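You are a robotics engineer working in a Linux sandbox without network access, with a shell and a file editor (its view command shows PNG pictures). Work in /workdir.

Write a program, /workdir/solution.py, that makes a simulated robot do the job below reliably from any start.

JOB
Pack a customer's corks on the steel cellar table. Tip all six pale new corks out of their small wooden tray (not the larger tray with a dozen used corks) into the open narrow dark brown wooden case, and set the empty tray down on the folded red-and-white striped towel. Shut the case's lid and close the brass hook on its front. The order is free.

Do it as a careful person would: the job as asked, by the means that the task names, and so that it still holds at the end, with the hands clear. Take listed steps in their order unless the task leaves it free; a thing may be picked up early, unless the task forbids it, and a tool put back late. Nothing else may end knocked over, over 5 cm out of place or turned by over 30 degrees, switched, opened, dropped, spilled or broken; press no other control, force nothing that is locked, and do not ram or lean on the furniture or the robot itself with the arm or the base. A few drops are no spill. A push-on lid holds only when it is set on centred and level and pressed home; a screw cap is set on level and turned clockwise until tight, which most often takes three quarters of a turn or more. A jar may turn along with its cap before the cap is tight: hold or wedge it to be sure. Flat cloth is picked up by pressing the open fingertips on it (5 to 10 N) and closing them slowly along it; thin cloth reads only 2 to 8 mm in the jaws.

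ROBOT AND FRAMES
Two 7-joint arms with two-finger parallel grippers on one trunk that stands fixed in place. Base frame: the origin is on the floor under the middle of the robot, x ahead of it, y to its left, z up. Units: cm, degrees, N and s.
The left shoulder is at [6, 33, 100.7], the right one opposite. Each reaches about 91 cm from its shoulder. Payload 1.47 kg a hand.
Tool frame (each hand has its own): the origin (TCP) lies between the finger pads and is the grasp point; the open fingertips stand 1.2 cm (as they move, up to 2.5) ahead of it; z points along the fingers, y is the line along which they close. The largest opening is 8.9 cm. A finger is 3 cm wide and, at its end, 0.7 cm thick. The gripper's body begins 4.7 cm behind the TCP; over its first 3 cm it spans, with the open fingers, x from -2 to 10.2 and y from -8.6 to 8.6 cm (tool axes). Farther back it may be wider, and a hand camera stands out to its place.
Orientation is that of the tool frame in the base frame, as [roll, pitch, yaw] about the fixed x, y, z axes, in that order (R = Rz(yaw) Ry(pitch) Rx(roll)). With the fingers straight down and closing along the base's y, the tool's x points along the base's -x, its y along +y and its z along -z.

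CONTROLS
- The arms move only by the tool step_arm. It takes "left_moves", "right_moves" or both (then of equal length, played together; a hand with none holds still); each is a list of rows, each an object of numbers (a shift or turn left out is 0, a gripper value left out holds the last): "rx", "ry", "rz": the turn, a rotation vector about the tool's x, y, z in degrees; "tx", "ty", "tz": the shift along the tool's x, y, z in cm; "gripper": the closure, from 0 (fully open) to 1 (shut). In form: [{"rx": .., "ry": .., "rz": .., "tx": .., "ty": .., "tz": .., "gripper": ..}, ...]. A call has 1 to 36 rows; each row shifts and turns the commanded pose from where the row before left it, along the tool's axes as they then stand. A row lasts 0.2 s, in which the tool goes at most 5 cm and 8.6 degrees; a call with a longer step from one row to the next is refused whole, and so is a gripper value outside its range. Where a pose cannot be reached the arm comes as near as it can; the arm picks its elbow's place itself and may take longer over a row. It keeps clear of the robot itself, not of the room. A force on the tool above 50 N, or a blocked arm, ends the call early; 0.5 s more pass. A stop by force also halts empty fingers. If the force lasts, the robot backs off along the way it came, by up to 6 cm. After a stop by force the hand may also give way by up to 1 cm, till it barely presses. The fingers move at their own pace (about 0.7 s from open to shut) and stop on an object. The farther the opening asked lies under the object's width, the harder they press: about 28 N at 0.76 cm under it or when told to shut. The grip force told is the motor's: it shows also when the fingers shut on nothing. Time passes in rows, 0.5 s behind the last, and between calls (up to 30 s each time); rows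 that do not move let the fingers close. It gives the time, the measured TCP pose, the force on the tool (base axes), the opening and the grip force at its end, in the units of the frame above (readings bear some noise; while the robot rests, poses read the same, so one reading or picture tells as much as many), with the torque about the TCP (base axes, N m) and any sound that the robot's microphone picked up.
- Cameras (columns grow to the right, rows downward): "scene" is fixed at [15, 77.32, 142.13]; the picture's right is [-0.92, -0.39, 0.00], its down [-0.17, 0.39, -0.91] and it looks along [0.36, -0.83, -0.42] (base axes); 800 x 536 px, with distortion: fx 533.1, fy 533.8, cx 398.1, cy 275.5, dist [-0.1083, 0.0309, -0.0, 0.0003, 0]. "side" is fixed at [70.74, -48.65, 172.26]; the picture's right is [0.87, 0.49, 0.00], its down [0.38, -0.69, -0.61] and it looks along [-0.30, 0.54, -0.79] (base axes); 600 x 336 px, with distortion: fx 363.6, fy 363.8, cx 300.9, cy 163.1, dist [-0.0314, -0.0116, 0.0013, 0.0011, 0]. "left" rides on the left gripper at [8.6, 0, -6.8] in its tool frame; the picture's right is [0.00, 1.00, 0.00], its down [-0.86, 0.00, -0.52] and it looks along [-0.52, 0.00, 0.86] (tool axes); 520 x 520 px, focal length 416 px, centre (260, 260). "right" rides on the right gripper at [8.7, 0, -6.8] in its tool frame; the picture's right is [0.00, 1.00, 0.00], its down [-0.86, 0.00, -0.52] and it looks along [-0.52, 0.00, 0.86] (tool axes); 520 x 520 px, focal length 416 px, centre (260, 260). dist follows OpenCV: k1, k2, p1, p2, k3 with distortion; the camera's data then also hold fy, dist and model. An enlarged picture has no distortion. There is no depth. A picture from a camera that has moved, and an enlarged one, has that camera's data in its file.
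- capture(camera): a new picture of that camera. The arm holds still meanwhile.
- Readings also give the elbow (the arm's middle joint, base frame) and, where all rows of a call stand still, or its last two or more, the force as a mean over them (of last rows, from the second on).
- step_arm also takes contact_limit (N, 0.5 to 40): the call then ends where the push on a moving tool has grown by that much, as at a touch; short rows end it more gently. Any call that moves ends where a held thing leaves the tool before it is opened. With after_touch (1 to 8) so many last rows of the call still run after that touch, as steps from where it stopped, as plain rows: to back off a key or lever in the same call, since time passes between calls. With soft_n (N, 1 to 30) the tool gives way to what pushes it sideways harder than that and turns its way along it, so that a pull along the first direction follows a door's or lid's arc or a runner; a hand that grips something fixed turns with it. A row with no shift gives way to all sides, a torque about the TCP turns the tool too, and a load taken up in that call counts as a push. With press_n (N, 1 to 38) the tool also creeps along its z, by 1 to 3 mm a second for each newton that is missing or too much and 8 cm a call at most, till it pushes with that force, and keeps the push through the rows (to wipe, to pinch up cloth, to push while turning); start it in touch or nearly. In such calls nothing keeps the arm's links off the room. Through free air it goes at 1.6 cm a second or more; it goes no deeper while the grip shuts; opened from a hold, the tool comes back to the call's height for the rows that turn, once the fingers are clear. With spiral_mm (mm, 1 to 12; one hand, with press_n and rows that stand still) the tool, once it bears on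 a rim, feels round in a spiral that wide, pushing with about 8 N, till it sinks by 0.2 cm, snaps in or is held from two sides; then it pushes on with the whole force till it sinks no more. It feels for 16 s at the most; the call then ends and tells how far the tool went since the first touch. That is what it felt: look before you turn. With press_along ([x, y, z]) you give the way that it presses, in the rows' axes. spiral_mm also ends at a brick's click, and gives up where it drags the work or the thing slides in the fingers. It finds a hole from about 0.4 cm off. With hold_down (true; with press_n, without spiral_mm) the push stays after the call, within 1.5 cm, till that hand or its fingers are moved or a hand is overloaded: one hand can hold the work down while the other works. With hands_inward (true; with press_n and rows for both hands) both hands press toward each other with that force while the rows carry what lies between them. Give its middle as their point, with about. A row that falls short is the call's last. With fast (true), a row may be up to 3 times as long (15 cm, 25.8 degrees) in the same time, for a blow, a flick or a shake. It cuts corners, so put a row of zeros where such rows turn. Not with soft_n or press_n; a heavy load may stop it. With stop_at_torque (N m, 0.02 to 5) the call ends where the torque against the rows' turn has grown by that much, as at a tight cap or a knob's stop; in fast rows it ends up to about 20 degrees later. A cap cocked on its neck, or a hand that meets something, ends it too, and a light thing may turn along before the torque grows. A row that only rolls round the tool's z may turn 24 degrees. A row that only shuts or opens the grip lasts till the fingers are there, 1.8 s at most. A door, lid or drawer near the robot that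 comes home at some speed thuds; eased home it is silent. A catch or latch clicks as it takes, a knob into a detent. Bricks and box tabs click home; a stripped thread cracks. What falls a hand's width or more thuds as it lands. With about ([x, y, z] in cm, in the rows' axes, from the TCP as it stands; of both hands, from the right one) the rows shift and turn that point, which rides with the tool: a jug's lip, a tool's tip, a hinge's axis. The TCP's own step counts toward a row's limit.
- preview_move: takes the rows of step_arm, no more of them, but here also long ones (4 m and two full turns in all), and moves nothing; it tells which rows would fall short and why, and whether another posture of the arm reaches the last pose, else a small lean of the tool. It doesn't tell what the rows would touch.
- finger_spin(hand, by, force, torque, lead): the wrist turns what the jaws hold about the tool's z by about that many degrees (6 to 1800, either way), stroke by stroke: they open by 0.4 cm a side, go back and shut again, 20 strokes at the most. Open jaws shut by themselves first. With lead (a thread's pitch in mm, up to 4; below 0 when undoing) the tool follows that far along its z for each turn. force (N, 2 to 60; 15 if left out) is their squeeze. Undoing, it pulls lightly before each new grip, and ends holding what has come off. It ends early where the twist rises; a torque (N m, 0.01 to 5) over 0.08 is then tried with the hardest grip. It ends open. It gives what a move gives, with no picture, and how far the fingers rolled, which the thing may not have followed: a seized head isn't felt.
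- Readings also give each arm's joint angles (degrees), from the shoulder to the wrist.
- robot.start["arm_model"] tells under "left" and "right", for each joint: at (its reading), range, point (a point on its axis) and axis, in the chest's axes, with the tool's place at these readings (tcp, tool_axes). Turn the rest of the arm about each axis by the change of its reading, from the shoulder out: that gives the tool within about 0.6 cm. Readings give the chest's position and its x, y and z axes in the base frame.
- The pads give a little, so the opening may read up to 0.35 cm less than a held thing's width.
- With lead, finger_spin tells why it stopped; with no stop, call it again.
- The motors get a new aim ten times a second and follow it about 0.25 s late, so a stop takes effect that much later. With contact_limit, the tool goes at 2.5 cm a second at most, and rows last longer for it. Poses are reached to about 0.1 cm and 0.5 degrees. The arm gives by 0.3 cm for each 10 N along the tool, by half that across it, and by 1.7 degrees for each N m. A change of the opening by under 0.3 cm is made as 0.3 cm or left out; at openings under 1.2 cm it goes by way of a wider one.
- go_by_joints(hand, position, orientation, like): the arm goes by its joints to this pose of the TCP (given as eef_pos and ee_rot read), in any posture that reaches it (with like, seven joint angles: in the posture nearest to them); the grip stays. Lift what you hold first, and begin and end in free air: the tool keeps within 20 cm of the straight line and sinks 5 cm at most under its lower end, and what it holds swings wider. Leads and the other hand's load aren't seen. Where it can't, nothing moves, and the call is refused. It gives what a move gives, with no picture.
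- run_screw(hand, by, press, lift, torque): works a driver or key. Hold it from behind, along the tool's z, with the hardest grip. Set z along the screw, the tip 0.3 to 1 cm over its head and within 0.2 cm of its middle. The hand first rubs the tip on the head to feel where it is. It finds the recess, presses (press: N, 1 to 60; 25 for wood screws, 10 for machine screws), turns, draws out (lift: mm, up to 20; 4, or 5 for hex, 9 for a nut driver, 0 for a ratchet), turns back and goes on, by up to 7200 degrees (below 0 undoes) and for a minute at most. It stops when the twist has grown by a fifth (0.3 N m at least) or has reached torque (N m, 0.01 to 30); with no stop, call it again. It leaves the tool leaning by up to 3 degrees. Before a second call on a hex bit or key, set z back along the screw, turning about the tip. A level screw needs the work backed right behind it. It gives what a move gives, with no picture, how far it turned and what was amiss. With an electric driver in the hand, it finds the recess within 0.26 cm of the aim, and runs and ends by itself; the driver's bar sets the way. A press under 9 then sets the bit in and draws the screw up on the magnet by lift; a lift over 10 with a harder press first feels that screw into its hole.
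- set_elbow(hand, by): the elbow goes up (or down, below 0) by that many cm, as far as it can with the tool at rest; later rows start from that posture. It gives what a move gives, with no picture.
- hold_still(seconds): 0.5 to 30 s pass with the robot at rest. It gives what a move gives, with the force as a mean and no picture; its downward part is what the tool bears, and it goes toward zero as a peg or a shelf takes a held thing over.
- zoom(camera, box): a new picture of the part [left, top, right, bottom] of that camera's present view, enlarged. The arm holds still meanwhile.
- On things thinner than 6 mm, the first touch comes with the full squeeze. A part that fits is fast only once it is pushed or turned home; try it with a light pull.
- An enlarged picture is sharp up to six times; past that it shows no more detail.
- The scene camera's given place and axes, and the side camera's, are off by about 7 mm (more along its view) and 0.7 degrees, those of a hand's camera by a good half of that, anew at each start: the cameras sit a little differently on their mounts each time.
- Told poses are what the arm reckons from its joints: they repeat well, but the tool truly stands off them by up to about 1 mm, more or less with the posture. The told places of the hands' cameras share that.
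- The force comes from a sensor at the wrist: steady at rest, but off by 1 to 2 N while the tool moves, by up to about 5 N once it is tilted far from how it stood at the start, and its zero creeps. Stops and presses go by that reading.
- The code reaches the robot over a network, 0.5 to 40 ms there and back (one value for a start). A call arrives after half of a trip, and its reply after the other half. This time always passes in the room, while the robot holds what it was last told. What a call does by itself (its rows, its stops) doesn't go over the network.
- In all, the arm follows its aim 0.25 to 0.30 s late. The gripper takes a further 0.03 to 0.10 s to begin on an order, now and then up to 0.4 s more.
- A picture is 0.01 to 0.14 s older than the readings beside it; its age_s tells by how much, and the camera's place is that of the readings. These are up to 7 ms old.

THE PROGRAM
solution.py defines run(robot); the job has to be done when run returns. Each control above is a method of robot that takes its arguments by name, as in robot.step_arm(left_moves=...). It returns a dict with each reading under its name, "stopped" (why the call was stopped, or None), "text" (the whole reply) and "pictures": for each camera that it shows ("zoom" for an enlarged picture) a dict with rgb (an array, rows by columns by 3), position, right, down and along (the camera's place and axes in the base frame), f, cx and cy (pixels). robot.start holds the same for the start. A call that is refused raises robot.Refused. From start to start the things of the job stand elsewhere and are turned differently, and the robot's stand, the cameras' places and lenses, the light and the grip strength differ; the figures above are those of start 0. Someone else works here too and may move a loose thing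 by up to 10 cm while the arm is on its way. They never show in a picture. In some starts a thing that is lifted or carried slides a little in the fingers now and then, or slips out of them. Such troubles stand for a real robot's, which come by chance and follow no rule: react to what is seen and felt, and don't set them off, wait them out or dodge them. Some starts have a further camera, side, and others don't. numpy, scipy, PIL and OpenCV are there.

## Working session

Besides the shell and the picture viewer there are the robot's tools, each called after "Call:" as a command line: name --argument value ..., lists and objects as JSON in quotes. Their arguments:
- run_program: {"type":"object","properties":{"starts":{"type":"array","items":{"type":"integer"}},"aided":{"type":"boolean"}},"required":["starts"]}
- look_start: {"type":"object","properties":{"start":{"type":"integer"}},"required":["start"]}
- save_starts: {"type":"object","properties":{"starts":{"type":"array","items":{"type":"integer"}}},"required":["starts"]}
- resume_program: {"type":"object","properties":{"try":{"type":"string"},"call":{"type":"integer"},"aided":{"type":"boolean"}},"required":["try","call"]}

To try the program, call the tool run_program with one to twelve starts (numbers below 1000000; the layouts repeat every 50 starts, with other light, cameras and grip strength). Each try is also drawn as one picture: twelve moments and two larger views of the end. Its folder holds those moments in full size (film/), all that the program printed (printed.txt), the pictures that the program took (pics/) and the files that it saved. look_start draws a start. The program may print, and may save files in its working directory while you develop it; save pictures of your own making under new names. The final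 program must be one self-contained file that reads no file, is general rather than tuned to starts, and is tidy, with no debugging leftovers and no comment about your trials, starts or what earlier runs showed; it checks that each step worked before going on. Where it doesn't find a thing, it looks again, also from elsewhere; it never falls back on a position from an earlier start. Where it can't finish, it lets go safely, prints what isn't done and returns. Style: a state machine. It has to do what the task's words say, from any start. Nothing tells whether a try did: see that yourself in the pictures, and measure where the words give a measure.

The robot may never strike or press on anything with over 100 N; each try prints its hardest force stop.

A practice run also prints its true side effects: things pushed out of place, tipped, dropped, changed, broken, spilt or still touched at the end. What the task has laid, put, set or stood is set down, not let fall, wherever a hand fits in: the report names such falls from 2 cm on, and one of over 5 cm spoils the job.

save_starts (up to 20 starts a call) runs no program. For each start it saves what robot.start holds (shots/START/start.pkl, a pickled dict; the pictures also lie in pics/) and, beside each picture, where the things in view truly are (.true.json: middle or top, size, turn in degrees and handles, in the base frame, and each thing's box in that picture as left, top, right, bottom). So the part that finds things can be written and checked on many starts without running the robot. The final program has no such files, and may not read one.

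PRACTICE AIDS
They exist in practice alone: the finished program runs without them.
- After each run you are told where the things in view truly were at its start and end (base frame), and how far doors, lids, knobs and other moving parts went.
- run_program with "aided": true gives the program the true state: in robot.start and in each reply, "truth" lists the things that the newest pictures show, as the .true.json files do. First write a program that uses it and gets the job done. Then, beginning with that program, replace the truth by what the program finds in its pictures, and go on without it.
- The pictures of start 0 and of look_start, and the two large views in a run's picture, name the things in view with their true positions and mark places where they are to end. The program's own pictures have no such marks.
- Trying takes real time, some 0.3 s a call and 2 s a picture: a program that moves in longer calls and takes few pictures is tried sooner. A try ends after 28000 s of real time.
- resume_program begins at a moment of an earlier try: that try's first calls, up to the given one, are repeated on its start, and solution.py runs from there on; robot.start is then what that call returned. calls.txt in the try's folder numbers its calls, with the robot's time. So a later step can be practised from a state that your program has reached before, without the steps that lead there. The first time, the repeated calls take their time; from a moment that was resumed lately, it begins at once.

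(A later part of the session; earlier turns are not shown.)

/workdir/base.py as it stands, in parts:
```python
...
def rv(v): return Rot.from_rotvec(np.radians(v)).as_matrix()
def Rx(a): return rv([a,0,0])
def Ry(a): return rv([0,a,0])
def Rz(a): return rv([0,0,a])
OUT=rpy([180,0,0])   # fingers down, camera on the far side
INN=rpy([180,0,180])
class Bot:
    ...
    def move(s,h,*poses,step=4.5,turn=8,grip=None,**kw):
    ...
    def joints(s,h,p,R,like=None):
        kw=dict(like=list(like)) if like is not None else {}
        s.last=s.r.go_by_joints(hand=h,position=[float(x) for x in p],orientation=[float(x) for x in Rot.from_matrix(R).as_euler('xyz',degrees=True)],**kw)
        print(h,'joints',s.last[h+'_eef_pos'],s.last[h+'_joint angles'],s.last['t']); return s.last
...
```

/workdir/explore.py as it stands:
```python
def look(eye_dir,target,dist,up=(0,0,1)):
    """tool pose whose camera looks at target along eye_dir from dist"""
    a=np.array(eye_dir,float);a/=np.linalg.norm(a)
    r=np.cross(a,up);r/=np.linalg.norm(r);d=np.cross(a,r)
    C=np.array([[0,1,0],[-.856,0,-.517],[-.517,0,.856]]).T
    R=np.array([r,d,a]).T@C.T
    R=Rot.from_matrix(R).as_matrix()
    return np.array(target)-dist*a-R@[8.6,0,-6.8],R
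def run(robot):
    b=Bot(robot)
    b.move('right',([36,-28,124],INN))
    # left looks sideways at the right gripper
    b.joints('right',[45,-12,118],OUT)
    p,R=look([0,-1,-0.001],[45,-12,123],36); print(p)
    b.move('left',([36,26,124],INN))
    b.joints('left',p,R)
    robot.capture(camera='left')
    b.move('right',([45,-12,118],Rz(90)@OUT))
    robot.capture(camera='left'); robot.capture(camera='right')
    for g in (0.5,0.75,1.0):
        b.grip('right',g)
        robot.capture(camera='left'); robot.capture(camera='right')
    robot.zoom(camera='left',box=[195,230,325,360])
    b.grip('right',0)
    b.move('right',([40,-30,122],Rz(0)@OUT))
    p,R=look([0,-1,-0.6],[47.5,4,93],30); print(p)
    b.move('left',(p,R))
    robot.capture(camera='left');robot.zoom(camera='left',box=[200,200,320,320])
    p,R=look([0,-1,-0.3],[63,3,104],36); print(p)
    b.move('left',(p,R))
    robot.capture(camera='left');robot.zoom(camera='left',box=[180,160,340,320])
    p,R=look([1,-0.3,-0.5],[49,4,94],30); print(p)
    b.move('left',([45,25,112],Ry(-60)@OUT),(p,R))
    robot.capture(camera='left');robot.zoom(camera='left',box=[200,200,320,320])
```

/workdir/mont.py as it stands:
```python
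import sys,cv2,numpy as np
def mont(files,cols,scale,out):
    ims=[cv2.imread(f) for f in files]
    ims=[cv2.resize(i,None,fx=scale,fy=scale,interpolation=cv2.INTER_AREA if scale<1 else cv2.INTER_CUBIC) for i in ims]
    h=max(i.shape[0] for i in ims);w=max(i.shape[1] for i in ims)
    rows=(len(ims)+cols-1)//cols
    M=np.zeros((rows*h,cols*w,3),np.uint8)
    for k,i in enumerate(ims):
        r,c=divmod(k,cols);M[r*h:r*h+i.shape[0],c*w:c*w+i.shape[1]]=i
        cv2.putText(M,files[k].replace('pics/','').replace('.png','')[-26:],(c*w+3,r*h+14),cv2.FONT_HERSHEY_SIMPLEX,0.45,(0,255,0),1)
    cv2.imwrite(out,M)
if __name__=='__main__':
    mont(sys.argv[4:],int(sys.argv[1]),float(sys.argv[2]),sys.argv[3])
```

```bash
cd /workdir; cat > kin.py <<'E'
import numpy as np,pickle
from base import *
class Arm:
    def __init__(s,start,h):
        m=start['arm_model'][h]; s.h=h
        A=np.array(start['chest axes']).T; c=np.array(start['chest position'])
        s.q0=np.array(m['at']); s.lo,s.hi=np.array(m['range']).T
        s.pt=np.array(m['point'])@A.T+c; s.ax=np.array(m['axis'])@A.T
        s.ax/=np.linalg.norm(s.ax,axis=1)[:,None]
        s.tcp=A@m['tcp']+c; s.R=Rot.from_matrix(A@np.array(m['tool_axes']).T).as_matrix()
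    def fk(s,q):
        Rs=Rot.from_rotvec(s.ax*np.radians(q-s.q0)[:,None]).as_matrix()
        R=np.eye(3);t=np.zeros(3);P=[];A=[]
        for i in range(7):
            P.append(R@s.pt[i]+t);A.append(R@s.ax[i])
            t=t+R@(s.pt[i]-Rs[i]@s.pt[i]);R=R@Rs[i]
        return R@s.tcp+t,R@s.R,np.array(P),np.array(A)
    def ik(s,p,R,q,it=60):
        q=np.array(q,float)
        for _ in range(it):
            c,Q,P,A=s.fk(q)
            e=np.r_[p-c,20*Rot.from_matrix(R@Q.T).as_rotvec()]
            if np.linalg.norm(e)<0.02:break
            J=np.vstack([np.cross(A,c-P).T,20*A.T])
            dq=np.degrees(J.T@np.linalg.solve(J@J.T+1.0*np.eye(6),e))
            q=np.clip(q+dq*min(1,20/np.abs(dq).max()),s.lo+2,s.hi-2)
        return q,np.linalg.norm(e)
S0=pickle.load(open('shots/0/start.pkl','rb'))
L=Arm(S0,'left');Rr=Arm(S0,'right')
if __name__=='__main__':
    np.set_printoptions(precision=1,suppress=True,linewidth=150)
    for a in (L,Rr):
        p,R,P,A=a.fk(np.zeros(7)); print(p,R,P,A,sep='\n')
    print(Rr.fk(np.array([-52.7, -46.6, 50.9, 120.5, 38.9, 68.1, -11.3]))[:3])
    exec(open('explore.py').read())
    p,R=look([0,-1,-0.001],[45,-12,123],36)
    rng=np.random.default_rng(0)
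    for k in range(25):
        q,e=L.ik(p,R,rng.uniform(L.lo,L.hi)*0.6)
        if e<0.1: print(q,L.fk(q)[2][3])
E
python3 kin.py
```

```text
[ -4.1  33.  188.9]
[[-1. -0.  0.]
 [ 0. -1. -0.]
 [ 0. -0.  1.]]
[[  6.   33.  100.7]
 [  6.   33.  100.7]
 [  6.   33.  130. ]
 [ 11.3  33.  130. ]
 [  3.5  33.  164.2]
 [  3.5  33.  164.2]
 [ -4.1  33.  173.9]]
[[ 0.  0. -1.]
 [ 0.  1.  0.]
 [ 0.  0. -1.]
 [ 0.  1.  0.]
 [ 0.  0. -1.]
 [ 0.  1.  0.]
 [-0.  0. -1.]]
[ -4.1 -33.  188.9]
[[-1. -0. -0.]
 [ 0. -1.  0.]
 [-0.  0.  1.]]
[[  6.  -33.  100.7]
 [  6.  -33.  100.7]
 [  6.  -33.  130. ]
 [ 11.3 -33.  130. ]
 [  3.5 -33.  164.2]
 [  3.5 -33.  164.2]
 [ -4.1 -33.  173.9]]
[[ 0.  0.  1.]
 [-0.  1.  0.]
 [ 0.  0.  1.]
 [ 0.  1. -0.]
 [-0.  0.  1.]
 [ 0.  1. -0.]
 [-0.  0.  1.]]
(array([ 49., -19., 112.]), array([[ 0.9, -0. ,  0.4],
       [-0. , -1. , -0. ],
       [ 0.4,  0. , -0.9]]), array([[  6. , -33. , 100.7],
       [  6. , -33. , 100.7],
       [ -6.9, -16.1, 120.8],
       [ -2.3, -15.4, 123.2],
       [ 31.9, -17.4, 131.2],
       [ 31.9, -17.4, 131.2],
       [ 42.7, -18.9, 125.5]]))
[ 103.3 -114.   -73.7  144.6   10.5   22.7  -89.1] [17.2 58.5 90.1]
[ 120.   -70.1  -99.4  118.1 -111.8  -59.2   40.4] [ 24.4  54.5 109.8]
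[  21.3   -2.2  -28.6  138.4  107.2  115.9 -130.4] [ 10.2  34.1 130.1]
[  91.6  -66.3  -78.   138.3   73.2   56.  -130.5] [ 11.9  59.3 113.4]
[  79.6   73.3  -91.2  143.4 -150.4  148.9  -59.8] [ 16.2   6.4 109.2]
[-40.6  35.9  48.7 119.8 -85.7 -93.   33.7] [ 23.8  43.  122.4]
[-40.5  35.9  48.6 119.8 -85.7 -93.   33.8] [ 23.8  43.  122.4]
[ 124.4 -108.5  -68.7  110.4 -173.   -36.5   92. ] [26.1 53.7 93.2]
[  81.9  -24.3  -82.6  137.5   95.    94.9 -133.9] [  9.6  45.1 127.7]
[-103.6 -112.    83.4  138.7 -110.4  120.4  -33.8] [17.5  7.6 90.3]
[ 103.3 -114.   -73.7  144.6   10.5   22.7  -89.1] [17.2 58.5 90.1]
[  82.   -24.5  -82.6  137.5   94.9   94.6 -134. ] [  9.6  45.2 127.6]
[-40.6  35.9  48.7 119.8 -85.7 -93.   33.7] [ 23.8  43.  122.4]
[-40.6  35.9  48.7 119.8 -85.7 -93.   33.7] [ 23.8  43.  122.4]
```

```bash
cd /workdir; python3 - <<'E'
s=open('explore.py').read()
s=s.replace("""    b.joints('right',[45,-12,118],OUT)
    p,R=look([0,-1,-0.001],[45,-12,123],36); print(p)
    b.move('left',([36,26,124],INN))
    b.joints('left',p,R)
    robot.capture(camera='left')
    b.move('right',([45,-12,118],Rz(90)@OUT))
""","""    b.move('right',([48,-14,116],INN))
    p,R=look([0,-1,-0.001],[48,-14,120],34); print(p)
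    b.move('left',([46,16,120],Rz(90)@INN),(p,R))
    robot.capture(camera='left')
    b.move('right',([48,-14,116],Rz(-90)@INN))
""").replace("[40,-30,122],Rz(0)@OUT","[40,-30,122],INN")
open('explore.py','w').write(s)
E
cat base.py explore.py > solution.py
```

```text
(no output)
```

Call:
run_program --starts '[0]'

```text
start 0: the program ran to its end; ended at 30 s after 28 calls; force stops 0; side effects: none; picture: runs/005_start0/film.png
truly, at the start (base frame, cm): cork tray middle [49.1, -19.2, 89.1], turned 6.0 degrees; presentation case middle [54.7, 3.0, 91.7], turned -90.0 degrees; new cork middle [44.9, -22.4, 90.8], turned -44.0 degrees; new cork middle [49.4, -22.0, 90.8], turned 9.0 degrees; new cork middle [53.9, -21.5, 90.8], turned 62.0 degrees; new cork middle [44.3, -16.9, 90.8], turned -9.0 degrees; new cork middle [48.8, -16.4, 90.8], turned 87.0 degrees; new cork middle [53.3, -16.0, 90.8], turned -140.0 degrees; folded tea towel middle [61.2, 27.4, 88.8], turned -89.0 degrees; sommelier case lid middle [62.7, 2.9, 100.9], turned to 105.0 degrees (shut 0.0, open 105.0); sommelier case hook middle [48.2, 4.6, 92.6], turned to 70.0 degrees (shut 0.0, open 70.0)
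truly, at the end (base frame, cm): cork tray middle [49.1, -19.2, 89.1], turned 6.0 degrees; presentation case middle [54.7, 3.0, 91.7], turned -90.0 degrees; new cork middle [44.9, -22.4, 90.8], turned -44.0 degrees; new cork middle [49.4, -22.0, 90.8], turned 9.0 degrees; new cork middle [53.9, -21.5, 90.8], turned 62.0 degrees; new cork middle [44.3, -16.9, 90.8], turned -9.0 degrees; new cork middle [48.8, -16.4, 90.8], turned 87.0 degrees; new cork middle [53.3, -16.0, 90.8], turned -140.0 degrees; folded tea towel middle [61.2, 27.4, 88.8], turned -89.0 degrees; sommelier case lid middle [62.7, 2.9, 100.9], turned to 105.0 degrees (shut 0.0, open 105.0); sommelier case hook middle [48.2, 4.6, 92.6], turned to 70.0 degrees (shut 0.0, open 70.0); measuring jug middle [51.2, -38.0, 95.2], turned -90.0 degrees; cellar sample bottle middle [51.2, -55.0, 103.0], turned 90.0 degrees
truly, parts that move: sommelier case lid turns from 0 (shut) to 105 (open) degrees: 105 at the start, 105 to 105 on the way, 105 at the end; sommelier case hook turns from 0 (shut) to 70 (open) degrees: 70 at the start, 70 to 70 on the way, 70 at the end; cork mill front roller turns from 0 (shut) to 360 (open) degrees: 0 at the start, 0 to 0 on the way, 0 at the end
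right at [ 35.94 -27.98 123.98] err [-0.06  0.02 -0.02] 0.2 q [43.7, -25.8, -20.9, 92.9, -9.4, 111.2, -158.7] F [-0.1, -0.2, -0.1] t 1.6
right at [ 48.1  -13.99 115.92] err [ 0.1   0.01 -0.08] 0.1 q [45.9, -0.2, -21.5, 85.4, -0.2, 94.9, -155.6] F [0.0, 0.2, -0.4] t 3.2
[ 48.           9.73696242 116.17778311]
left at [ 48.11   9.68 116.21] err [ 0.11 -0.06  0.03] 0.3 q [49.0, 10.4, -51.8, 133.6, 116.1, 120.4, -132.6] F [-0.1, 0.0, 0.4] t 9.6
right at [ 48.01 -13.9  116.08] err [0.01 0.1  0.08] 0.3 q [43.5, -0.1, -18.9, 85.0, -0.3, 95.3, -65.5] F [-0.3, -0.6, 0.1] t 12.5
width 4.49 0.0
width 2.21 0.1
width 0.0 22.7
width 8.88 0.1
right at [ 39.85 -30.04 121.87] err [-0.15 -0.04 -0.13] 0.5 q [51.1, -24.4, -30.8, 93.8, -12.4, 106.6, -161.0] F [-0.2, 0.2, 0.3] t 20.2
[47.5        22.89974389 99.8547342 ]
left at [47.42 22.98 99.79] err [-0.08  0.08 -0.06] 0.3 q [36.5, 30.3, -65.2, 126.0, 85.6, 126.6, -147.2] F [-0.3, -0.1, 0.1] t 21.7
[ 63.          28.75299287 107.71060617]
left at [ 62.95  28.76 107.82] err [-0.05  0.01  0.11] 0.5 q [7.5, 47.6, -43.6, 88.1, 114.0, 136.5, -120.5] F [-0.3, -0.4, 0.1] t 23.3
[30.36203418  9.59138975 99.05472954]
left at [ 35.31  14.59 103.6 ] err [4.95 5.   4.55] 13.3 q [-96.3, 9.9, 171.1, 176.1, 65.8, -79.1, -11.7] F [0.3, -0.1, 0.1] t 29.4
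```

```bash
cd /workdir; P=runs/005_start0/pics; ls $P/*.png | xargs -n1 basename | tr '\n' ' '; python3 mont.py 4 0.85 v/a.png $(ls $P/*.png | grep -v 000_)
```

```text
000_left.png 000_right.png 000_scene.png 000_side.png 005_left.png 007_left.png 008_right.png 010_left.png 011_right.png 014_left.png 015_right.png 017_left.png 018_right.png 019_zoom.png 024_left.png 025_zoom.png 027_left.png 028_zoom.png 031_left.png 032_zoom.png 
```

View /workdir/v/a.png

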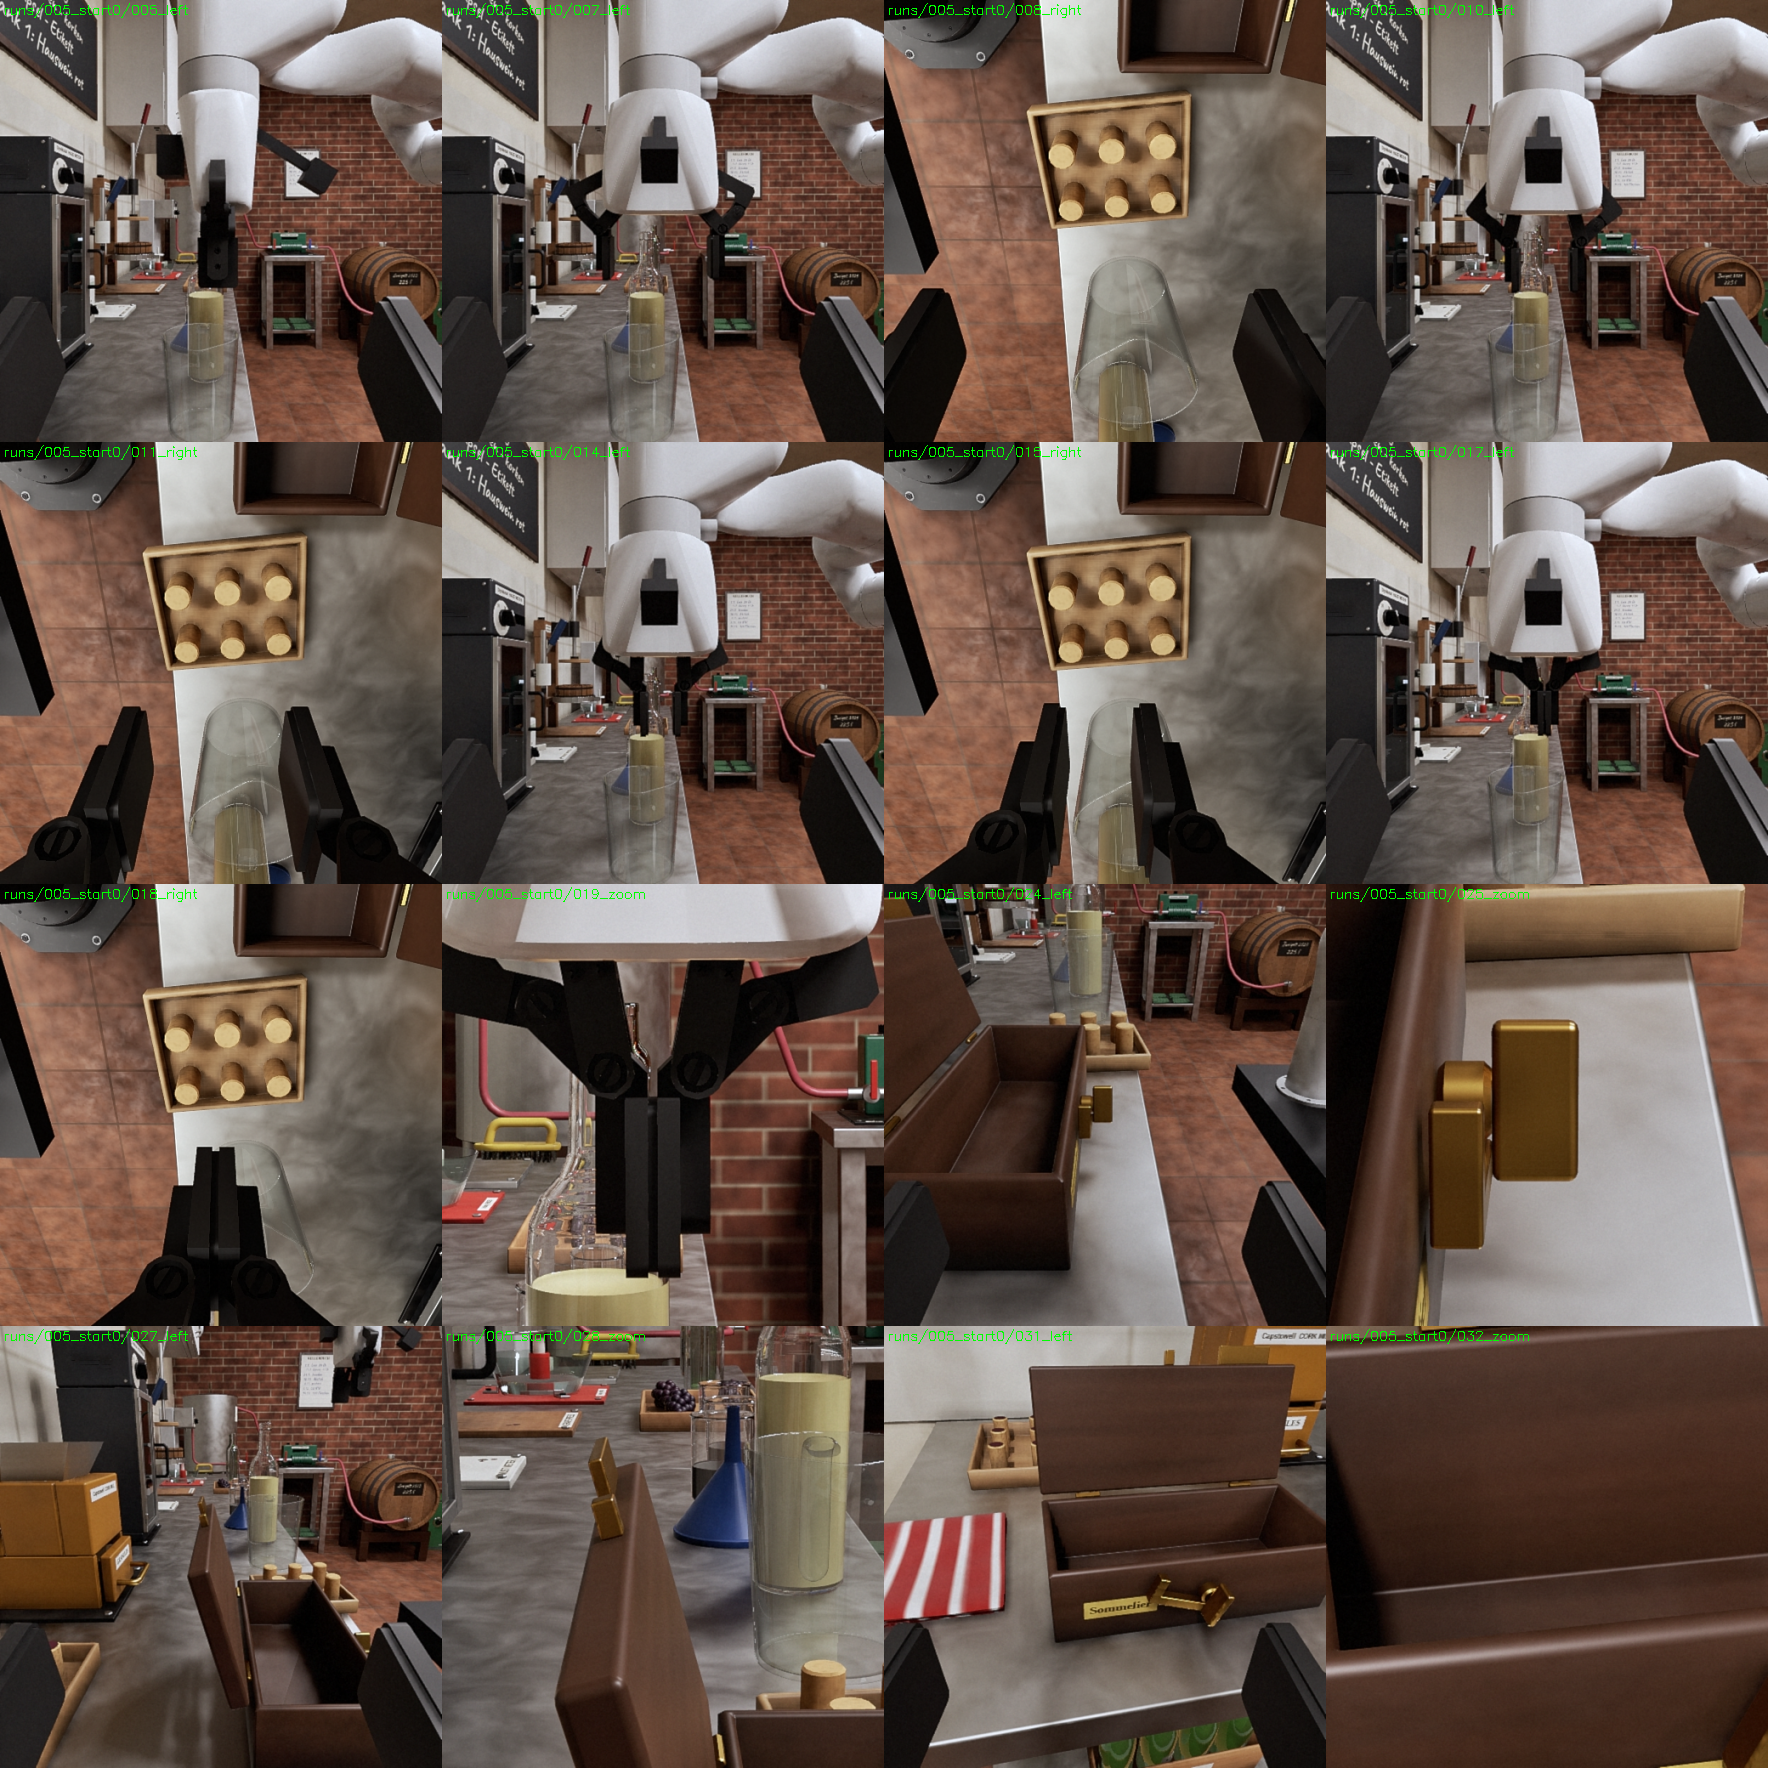

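```bash
cd /workdir; cat > ov.py <<'E'
import json,cv2,numpy as np
from base import *
from scipy.optimize import least_squares
def load(f):
    c=json.load(open(f+'.json')); c={k:(np.array(v) if isinstance(v,list) else v) for k,v in c.items()}
    c['rgb']=cv2.imread(f+'.png')[:,:,::-1].copy(); return c
def proj(c,P,d=np.zeros(6)):
    A=np.array([c['right'],c['down'],c['along']])
    Q=((np.asarray(P,float)-c['position'])@A.T-d[:3])@rv(d[3:])
    return np.stack([c['cx']+c['f']*Q[...,0]/Q[...,2],c['cy']+c['f']*Q[...,1]/Q[...,2]],-1)-0.5
def ortho(c,o,u,v,ur,vr,s,d=np.zeros(6)):
    U,V=np.meshgrid(np.arange(ur[0],ur[1],1/s),np.arange(vr[1],vr[0],-1/s))
    P=np.array(o)+U[...,None]*np.array(u)+V[...,None]*np.array(v)
    m=proj(c,P,d).astype(np.float32)
    im=cv2.remap(c['rgb'],m[...,0],m[...,1],cv2.INTER_CUBIC)[:,:,::-1].copy()
    im=(255*(im/255.)**0.75).astype(np.uint8)
    for a in range(int(np.ceil(ur[0])),int(ur[1])+1):
        x=int((a-ur[0])*s); im[::4,x:x+1]=(0,255,0); cv2.putText(im,str(a),(x+2,12),0,0.4,(255,255,0),1)
    for a in range(int(np.ceil(vr[0])),int(vr[1])+1):
        y=int((vr[1]-a)*s); im[y:y+1,::4]=(0,255,0); cv2.putText(im,str(a),(2,y-2),0,0.4,(255,255,0),1)
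    return im
if __name__=='__main__':
    A='runs/003_start0/pics/';B='runs/005_start0/pics/'
    X,Y,Z=np.eye(3)
    ims=[ortho(load(A+'004_zoom'),[48.2,3,92.5],-Y,Z,(-6,2.5),(-3,4.5),60),
     ortho(load(B+'025_zoom'),[49.2,3,92.5],-X,Z,(-3,5.5),(-3,4.5),60),
     ortho(load(A+'016_right'),[49.1,-19.2,90.2],Rz(6)@X,Rz(6)@Y,(-8.5,8.5),(-7.5,7.5),30),
     ortho(load(A+'019_right'),[60.4,3,95.5],-Y,Ry(15)@Z,(-3,14),(-1,14),30),
     ortho(load(B+'028_zoom'),[60.4,2,95.5],-Ry(15)@X,Ry(15)@Z,(-4.5,4),(7.5,15),60),
     ortho(load(A+'019_right'),[54.7,3,95.5],-Y,X,(-3,14),(-8,7),30),
     ]
    ims=[cv2.resize(i,(510,450)) for i in ims]
    cv2.imwrite('v/a.png',np.vstack([np.hstack(ims[:3]),np.hstack(ims[3:])]))
E
python3 ov.py
```

```text
(no output)
```

View /workdir/v/a.png

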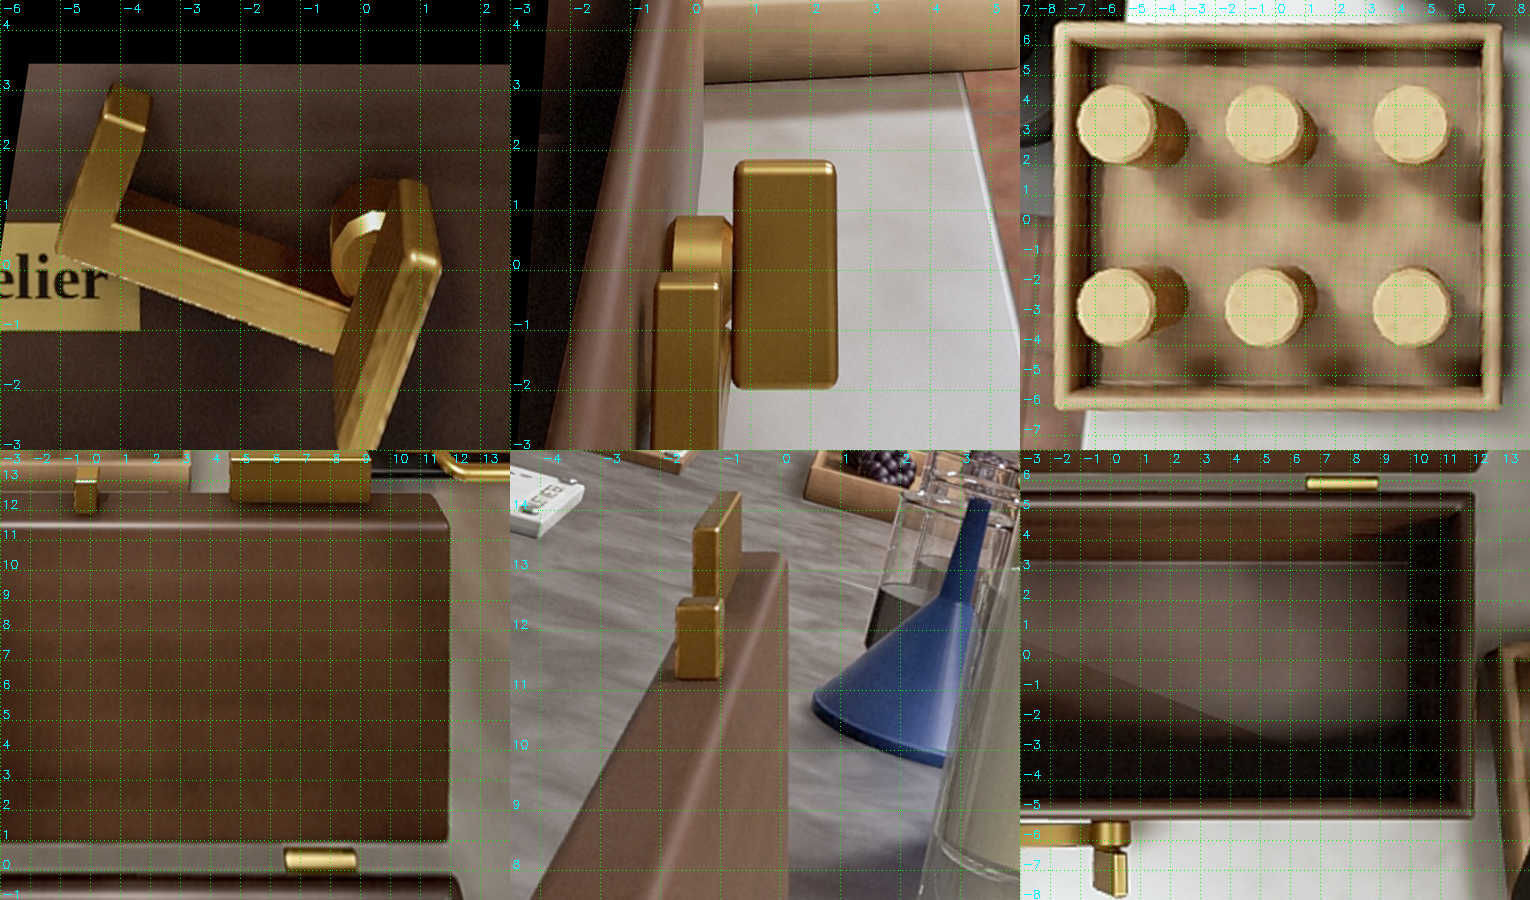

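```bash
cd /workdir; cat > tri.py <<'E'
import pickle,numpy as np,cv2
def ray(c,uv):
    K=np.array([[c['f'],0,c['cx']],[0,c.get('fy',c['f']),c['cy']],[0,0,1]])
    x,y=cv2.undistortPoints(np.array([[uv]],float),K,np.array(c.get('dist',[0]*5),float))[0,0]
    d=x*c['right']+y*c['down']+c['along']; return c['position'],d/np.linalg.norm(d)
def tri(rs):
    A=sum(np.eye(3)-np.outer(d,d) for p,d in rs);b=sum((np.eye(3)-np.outer(d,d))@p for p,d in rs)
    return np.linalg.solve(A,b)
def S(i): return pickle.load(open(f'shots/{i}/start.pkl','rb'))
E
python3 mont.py 2 1 v/a.png shots/4/pics/000_{scene,side}.png shots/7/pics/000_{left,side}.png;python3 mont.py 4 0.7 v/b.png shots/{1,2,3,5,6,8,9,10,11,12,13,14}/pics/000_side.png
```

```text
(no output)
```

View /workdir/v/a.png

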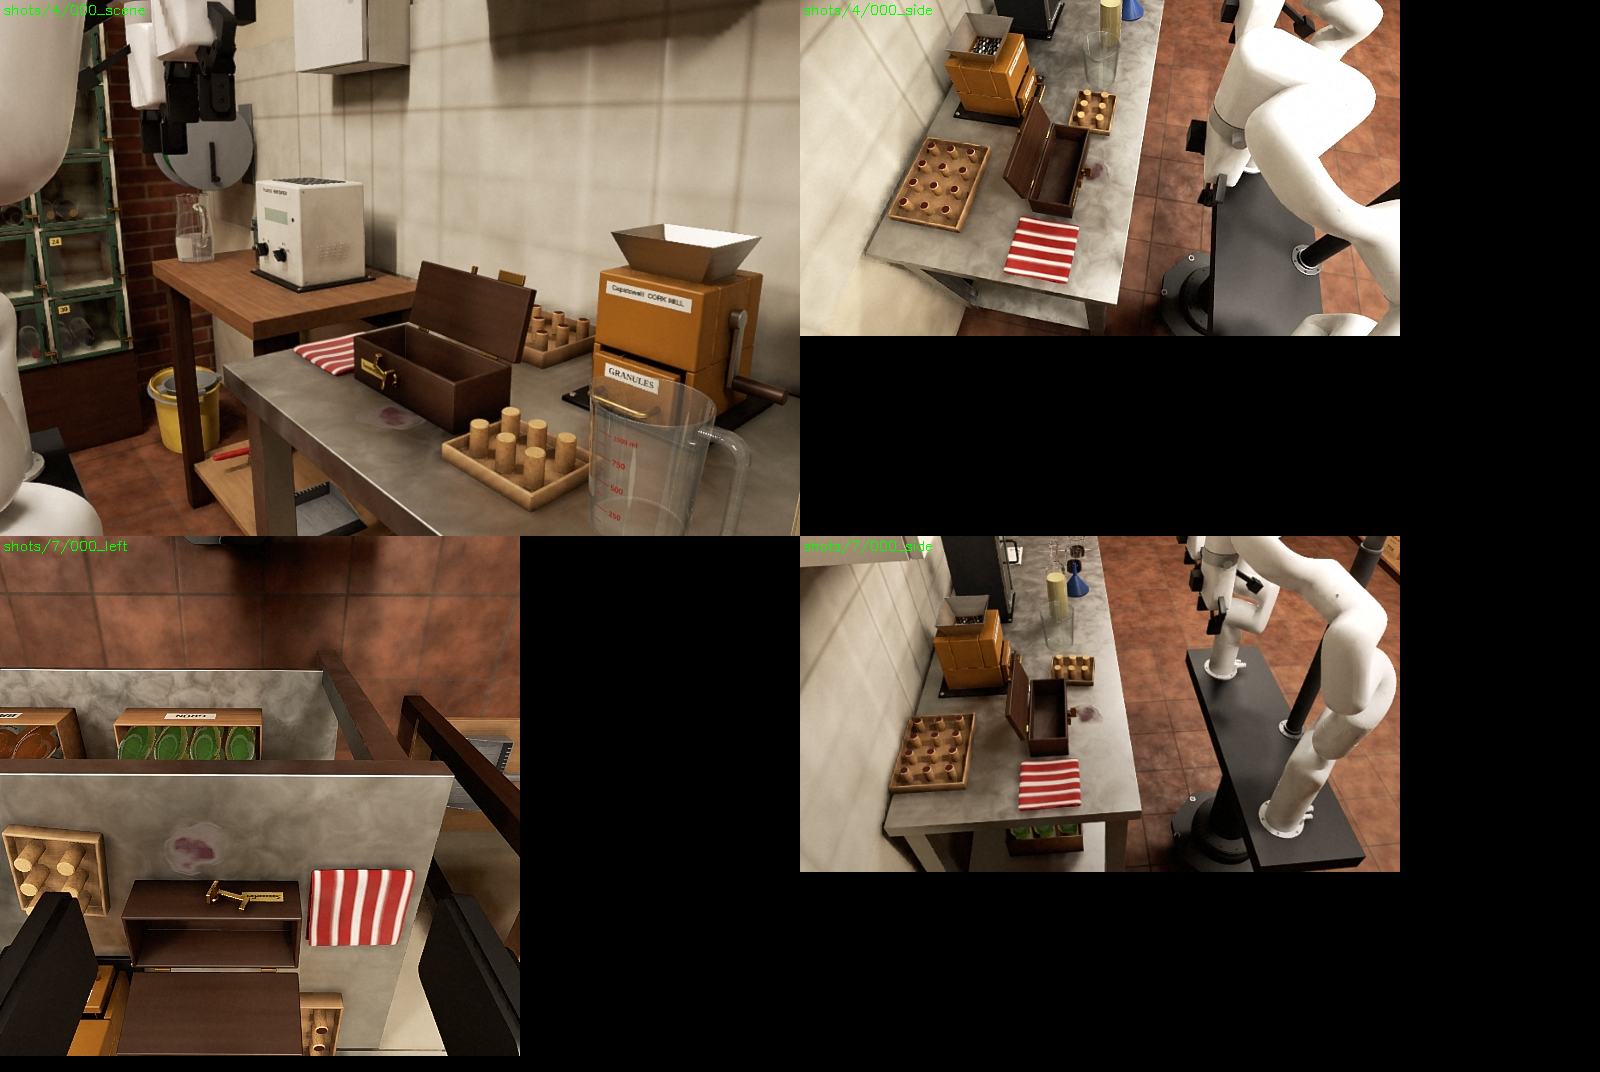

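View /workdir/v/b.png

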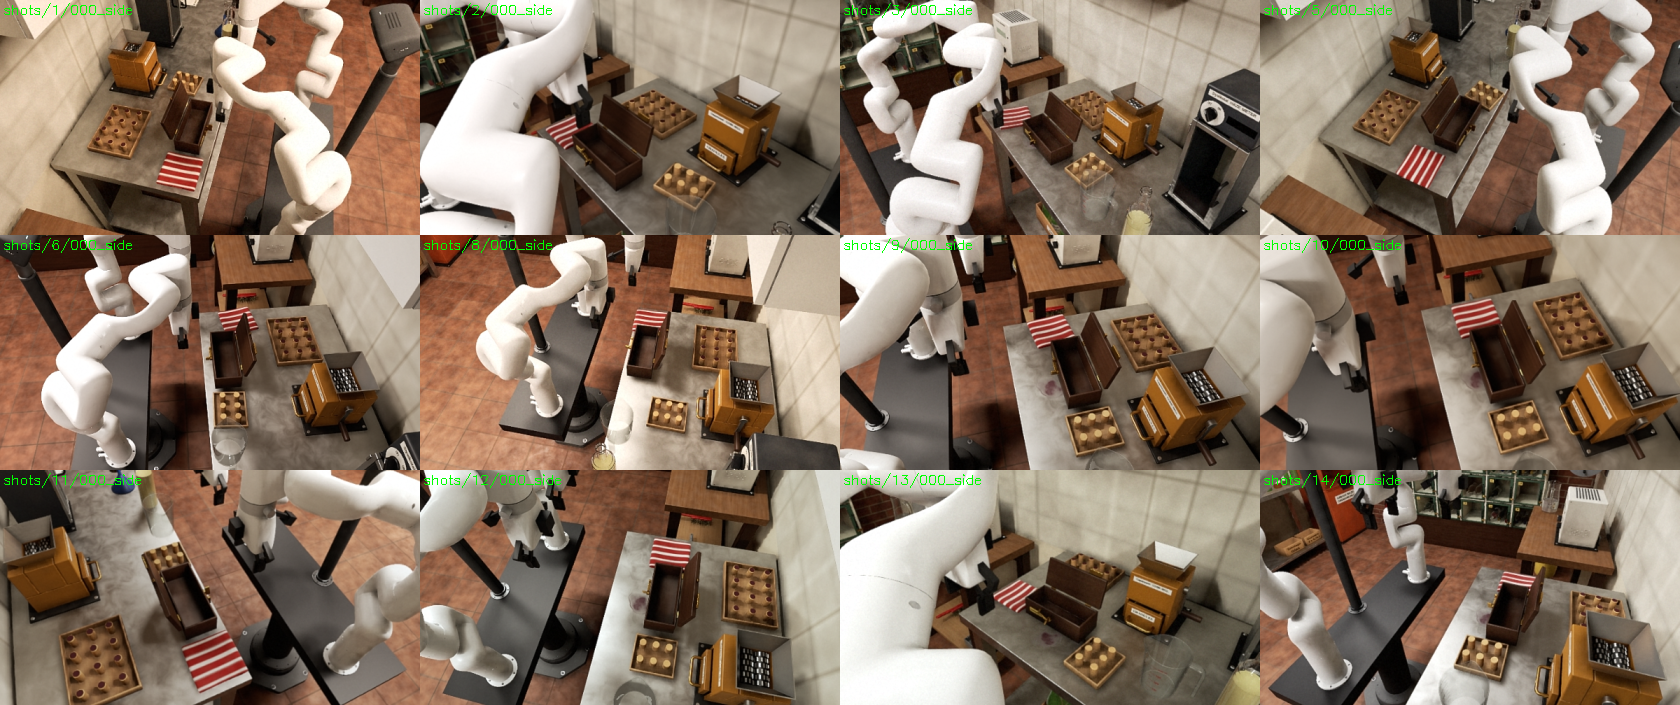

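```bash
cd /workdir; cat > geo.py <<'E'
from kin import *
import itertools
np.set_printoptions(precision=1,suppress=True,linewidth=150)
def boxpts(lo,hi,s=1.0):
    g=[np.linspace(a,b,max(2,int((b-a)/s)+1)) for a,b in zip(lo,hi)]
    P=np.array(list(itertools.product(*g)))
    m=(np.isclose(P,lo)|np.isclose(P,hi)).any(1); return P[m]
HAND=np.vstack([boxpts([-1.6,-1.7,-2.2],[1.6,1.7,2.5]),boxpts([-1.6,-5.5,-7],[1.6,5.5,-3.2]),boxpts([-3.3,-5.2,-14],[3.3,5.2,-4.7]),
  boxpts([-5.8,-2,-11],[-3,2,-7]),boxpts([7,-1.7,-8.9],[11.2,1.7,-5.2]),boxpts([3.3,-1,-11.5],[7,1,-8]),boxpts([-4,-4,-28],[4,4,-14],2)])
def dbox(P,lo,hi):
    d=np.maximum(np.array(lo)-P,P-np.array(hi)); return np.linalg.norm(np.maximum(d,0),axis=1)+np.minimum(d.max(1),0)
def dcase(P,ang=105):
    Q=(P-[5.7,0,7.5])@Ry(ang)
    return dbox(P,[-5.5,-12.5,0],[5.5,12.5,7.5]).min(),min(dbox(Q,[-11.2,-12.5,0],[0,12.5,1.6]).min(),dbox(Q,[-13,-10,.9],[-11,-5,1.3]).min(),dbox(Q,[-12.5,-.4,.5],[-11,.4,1.2]).min())
def leftgrip(a,u0,lam):
    s,c=np.sin(np.radians(lam)),np.cos(np.radians(lam))
    R=np.array([[0,-c,s],[-1,0,0],[0,-s,-c]]).T
    return np.array([-a+.3,u0,.7])-2.5*R[:,2]+1.5*R[:,0],R
if __name__=='__main__':
  for a,b,u0 in((6.5,7.5,2),(7.5,6.5,3.3)):
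    TR=boxpts([-a,-b,0],[a,b,2.2])
    for lam in (55,62):
      g,G=leftgrip(a,u0,lam)
      for psi,X,Y in ((15,-1.5,3),(25,-1.5,3),(30,-1,3),(35,-1,3),(30,-1,4.5)):
        o=[]
        for th in (0,30,60,90,105,120):
            R=Rz(psi)@Ry(th); lip=np.array([X,Y,8.2+max(0,2.2*np.cos(np.radians(th)))])
            t=lip-R@[a,0,2.2]
            o.append((dcase(TR@R.T+t)[1],min(dcase((HAND@G.T+g)@R.T+t))))
        print(a,lam,psi,X,Y,'tray',np.array(o)[:,0],'hand',np.array(o)[:,1])
E
python3 geo.py
```

```text
6.5 55 15 -1.5 3 tray [5.3 5.8 5.5 5.3 5.3 2.2] hand [ 6.6  8.2  8.5  0.9 -0.1 -0.8]
6.5 55 25 -1.5 3 tray [4.1 4.6 4.4 4.1 4.1 1.5] hand [ 6.9  8.5  8.8  0.9 -0.4  0.7]
6.5 55 30 -1 3 tray [3.  3.5 3.3 3.  3.  0.7] hand [ 6.2  8.4  8.7  0.9 -0.4  0.8]
6.5 55 35 -1 3 tray [2.5 3.  2.8 2.5 2.5 0.5] hand [5.8 8.5 8.9 0.9 0.4 1.4]
6.5 55 30 -1 4.5 tray [3.  3.5 3.3 3.  3.  0.7] hand [6.2 8.4 8.7 0.9 1.1 2.1]
6.5 62 15 -1.5 3 tray [5.3 5.8 5.5 5.3 5.3 2.2] hand [ 6.2  7.9  8.6  0.9 -0.7 -0.4]
6.5 62 25 -1.5 3 tray [4.1 4.6 4.4 4.1 4.1 1.5] hand [ 6.8  8.3  8.7  0.9 -0.1  0.7]
6.5 62 30 -1 3 tray [3.  3.5 3.3 3.  3.  0.7] hand [6.2 8.2 8.7 1.  0.8 1.6]
6.5 62 35 -1 3 tray [2.5 3.  2.8 2.5 2.5 0.5] hand [5.8 8.3 8.8 1.  1.6 2.4]
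6.5 62 30 -1 4.5 tray [3.  3.5 3.3 3.  3.  0.7] hand [6.2 8.2 8.7 1.5 2.3 3.1]
7.5 55 15 -1.5 3 tray [5.6 6.  5.8 5.6 5.5 2.4] hand [ 8.3 10.  10.4  2.9  0.1 -0.2]
7.5 55 25 -1.5 3 tray [4.5 5.  4.8 4.5 4.5 1.9] hand [ 9.  10.5 10.8  2.9  0.   1.4]
7.5 55 30 -1 3 tray [3.5 4.  3.8 3.5 3.5 1.2] hand [ 8.4 10.4 10.8  2.9  0.8  2.2]
7.5 55 35 -1 3 tray [3.1 3.5 3.3 3.1 3.1 1. ] hand [ 8.  10.5 10.9  2.9  1.7  3. ]
7.5 55 30 -1 4.5 tray [3.5 4.  3.8 3.5 3.5 1.2] hand [ 8.4 10.4 10.8  3.   2.3  3.4]
7.5 62 15 -1.5 3 tray [5.6 6.  5.8 5.6 5.5 2.4] hand [ 8.1  9.7 10.5  2.9  0.1  0.7]
7.5 62 25 -1.5 3 tray [4.5 5.  4.8 4.5 4.5 1.9] hand [ 8.8 10.3 10.7  2.9  1.2  2.3]
7.5 62 30 -1 3 tray [3.5 4.  3.8 3.5 3.5 1.2] hand [ 8.5 10.2 10.7  3.   2.2  3.2]
7.5 62 35 -1 3 tray [3.1 3.5 3.3 3.1 3.1 1. ] hand [ 8.1 10.4 10.8  3.4  3.   4. ]
7.5 62 30 -1 4.5 tray [3.5 4.  3.8 3.5 3.5 1.2] hand [ 8.5 10.2 10.7  3.7  3.7  3.7]
```

```bash
cd /workdir; cat > geo2.py <<'E'
from geo import *
def pour(a,b,th,psiE=30,kapE=10,YE=4,XE=-1.3):
    w=np.clip((th-65)/35,0,1); w=w*w*(3-2*w)
    R=Rz(10+(psiE-10)*w)@Rx(kapE*w)@Ry(th)
    lip=np.array([-1.5+(XE+1.5)*w,1.5+(YE-1.5)*w,0])
    low=min((R@[0,y,z])[2] for y in(-b,b) for z in(0,-2.2))
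    lip[2]=8.2-low
    return lip-R@[a,0,2.2],R
if __name__=='__main__':
  for a,b,u0 in((6.5,7.5,2.6),(7.5,6.5,2.8)):
    TR=boxpts([-a,-b,0],[a,b,2.2])
    for lam in (55,62):
      g,G=leftgrip(a,u0,lam)
      for k in ((30,0,4,-1.3),(30,10,4,-1.3),(25,15,4,-1.5),(30,15,4,-1.5),(20,15,5,-2),(30,20,5,-2)):
        o=[]
        for th in (30,60,75,85,95,105,115,122):
            t,R=pour(a,b,th,*k)
            o.append((dcase(TR@R.T+t)[1],min(dcase((HAND@G.T+g)@R.T+t))))
        print(a,lam,k,'tray',np.array(o)[-3:,0],'hand',np.array(o)[:,1])
E
python3 geo2.py
```

```text
6.5 55 (30, 0, 4, -1.3) tray [3.3 1.9 0.6] hand [ 8.1  7.4  4.6  2.1 -0.1  1.   1.7  2.1]
6.5 55 (30, 10, 4, -1.3) tray [ 2.8  1.1 -0. ] hand [ 8.1  7.4  4.9  3.1  1.5 -0.1  0.9  1.4]
6.5 55 (25, 15, 4, -1.5) tray [3.1 1.3 0.1] hand [ 8.1  7.4  5.   3.5  2.3  0.6 -0.   0.6]
6.5 55 (30, 15, 4, -1.5) tray [ 2.5  0.8 -0.2] hand [8.1 7.4 5.  3.5 2.2 0.4 0.4 1.1]
6.5 55 (20, 15, 5, -2) tray [4.3 2.3 0.9] hand [8.1 7.4 5.  3.5 2.3 0.6 0.1 0.5]
6.5 55 (30, 20, 5, -2) tray [ 2.5  0.8 -0.3] hand [8.1 7.4 5.2 3.9 2.7 1.  0.8 1.7]
6.5 62 (30, 0, 4, -1.3) tray [3.3 1.9 0.6] hand [7.7 8.5 4.7 2.2 1.2 2.3 2.9 3.2]
6.5 62 (30, 10, 4, -1.3) tray [ 2.8  1.1 -0. ] hand [7.7 8.5 5.  3.3 1.6 1.1 1.9 2.5]
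6.5 62 (25, 15, 4, -1.5) tray [3.1 1.3 0.1] hand [7.7 8.5 5.2 3.8 2.5 0.8 0.5 1.2]
6.5 62 (30, 15, 4, -1.5) tray [ 2.5  0.8 -0.2] hand [7.7 8.5 5.2 3.8 2.4 0.7 1.4 2.1]
6.5 62 (20, 15, 5, -2) tray [4.3 2.3 0.9] hand [7.7 8.5 5.2 3.8 2.5 0.8 0.5 1.2]
6.5 62 (30, 20, 5, -2) tray [ 2.5  0.8 -0.3] hand [7.7 8.5 5.4 4.3 3.  1.5 1.9 2.6]
7.5 55 (30, 0, 4, -1.3) tray [3.8 2.4 1.1] hand [9.7 9.1 6.4 4.1 1.8 1.4 2.3 2.9]
7.5 55 (30, 10, 4, -1.3) tray [3.3 1.5 0.3] hand [9.7 9.1 6.4 5.  3.3 1.5 1.2 2. ]
7.5 55 (25, 15, 4, -1.5) tray [3.5 1.7 0.5] hand [9.7 9.1 6.3 5.4 4.  2.4 0.7 0.7]
7.5 55 (30, 15, 4, -1.5) tray [3.  1.2 0.1] hand [9.7 9.1 6.5 5.3 3.9 2.1 0.7 1.5]
7.5 55 (20, 15, 5, -2) tray [4.6 2.6 1.1] hand [9.7 9.1 6.2 5.4 4.  2.4 0.8 0.5]
7.5 55 (30, 20, 5, -2) tray [ 3.   1.2 -0.1] hand [9.7 9.1 6.7 5.7 4.4 2.6 1.2 1.9]
7.5 62 (30, 0, 4, -1.3) tray [3.8 2.4 1.1] hand [ 9.4 10.1  6.7  4.2  2.3  2.7  3.5  3.3]
7.5 62 (30, 10, 4, -1.3) tray [3.3 1.5 0.3] hand [ 9.4 10.1  7.   5.2  3.4  1.9  2.2  2.9]
7.5 62 (25, 15, 4, -1.5) tray [3.5 1.7 0.5] hand [ 9.4 10.1  7.1  5.6  4.3  2.5  1.   1.5]
7.5 62 (30, 15, 4, -1.5) tray [3.  1.2 0.1] hand [ 9.4 10.1  7.1  5.6  4.2  2.3  1.7  2.4]
7.5 62 (20, 15, 5, -2) tray [4.6 2.6 1.1] hand [ 9.4 10.1  7.1  5.6  4.3  2.5  1.   1.6]
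7.5 62 (30, 20, 5, -2) tray [ 3.   1.2 -0.1] hand [ 9.4 10.1  7.3  6.   4.7  2.9  2.3  2.8]
```

```bash
cd /workdir; cat > ov2.py <<'E'
from ov import *
B='runs/005_start0/pics/'
X,Y,Z=np.eye(3)
a=ortho(load(B+'005_left'),[48.1,-14,115.92],-X,Z,(-9,13),(-3,20),32)
b=ortho(load(B+'014_left'),[48.0,-13.9,116.08],-X,Z,(-9,9),(-3,20),32)
cv2.imwrite('v/a.png',np.hstack([a,b]))
E
python3 ov2.py
```

```text
(no output)
```

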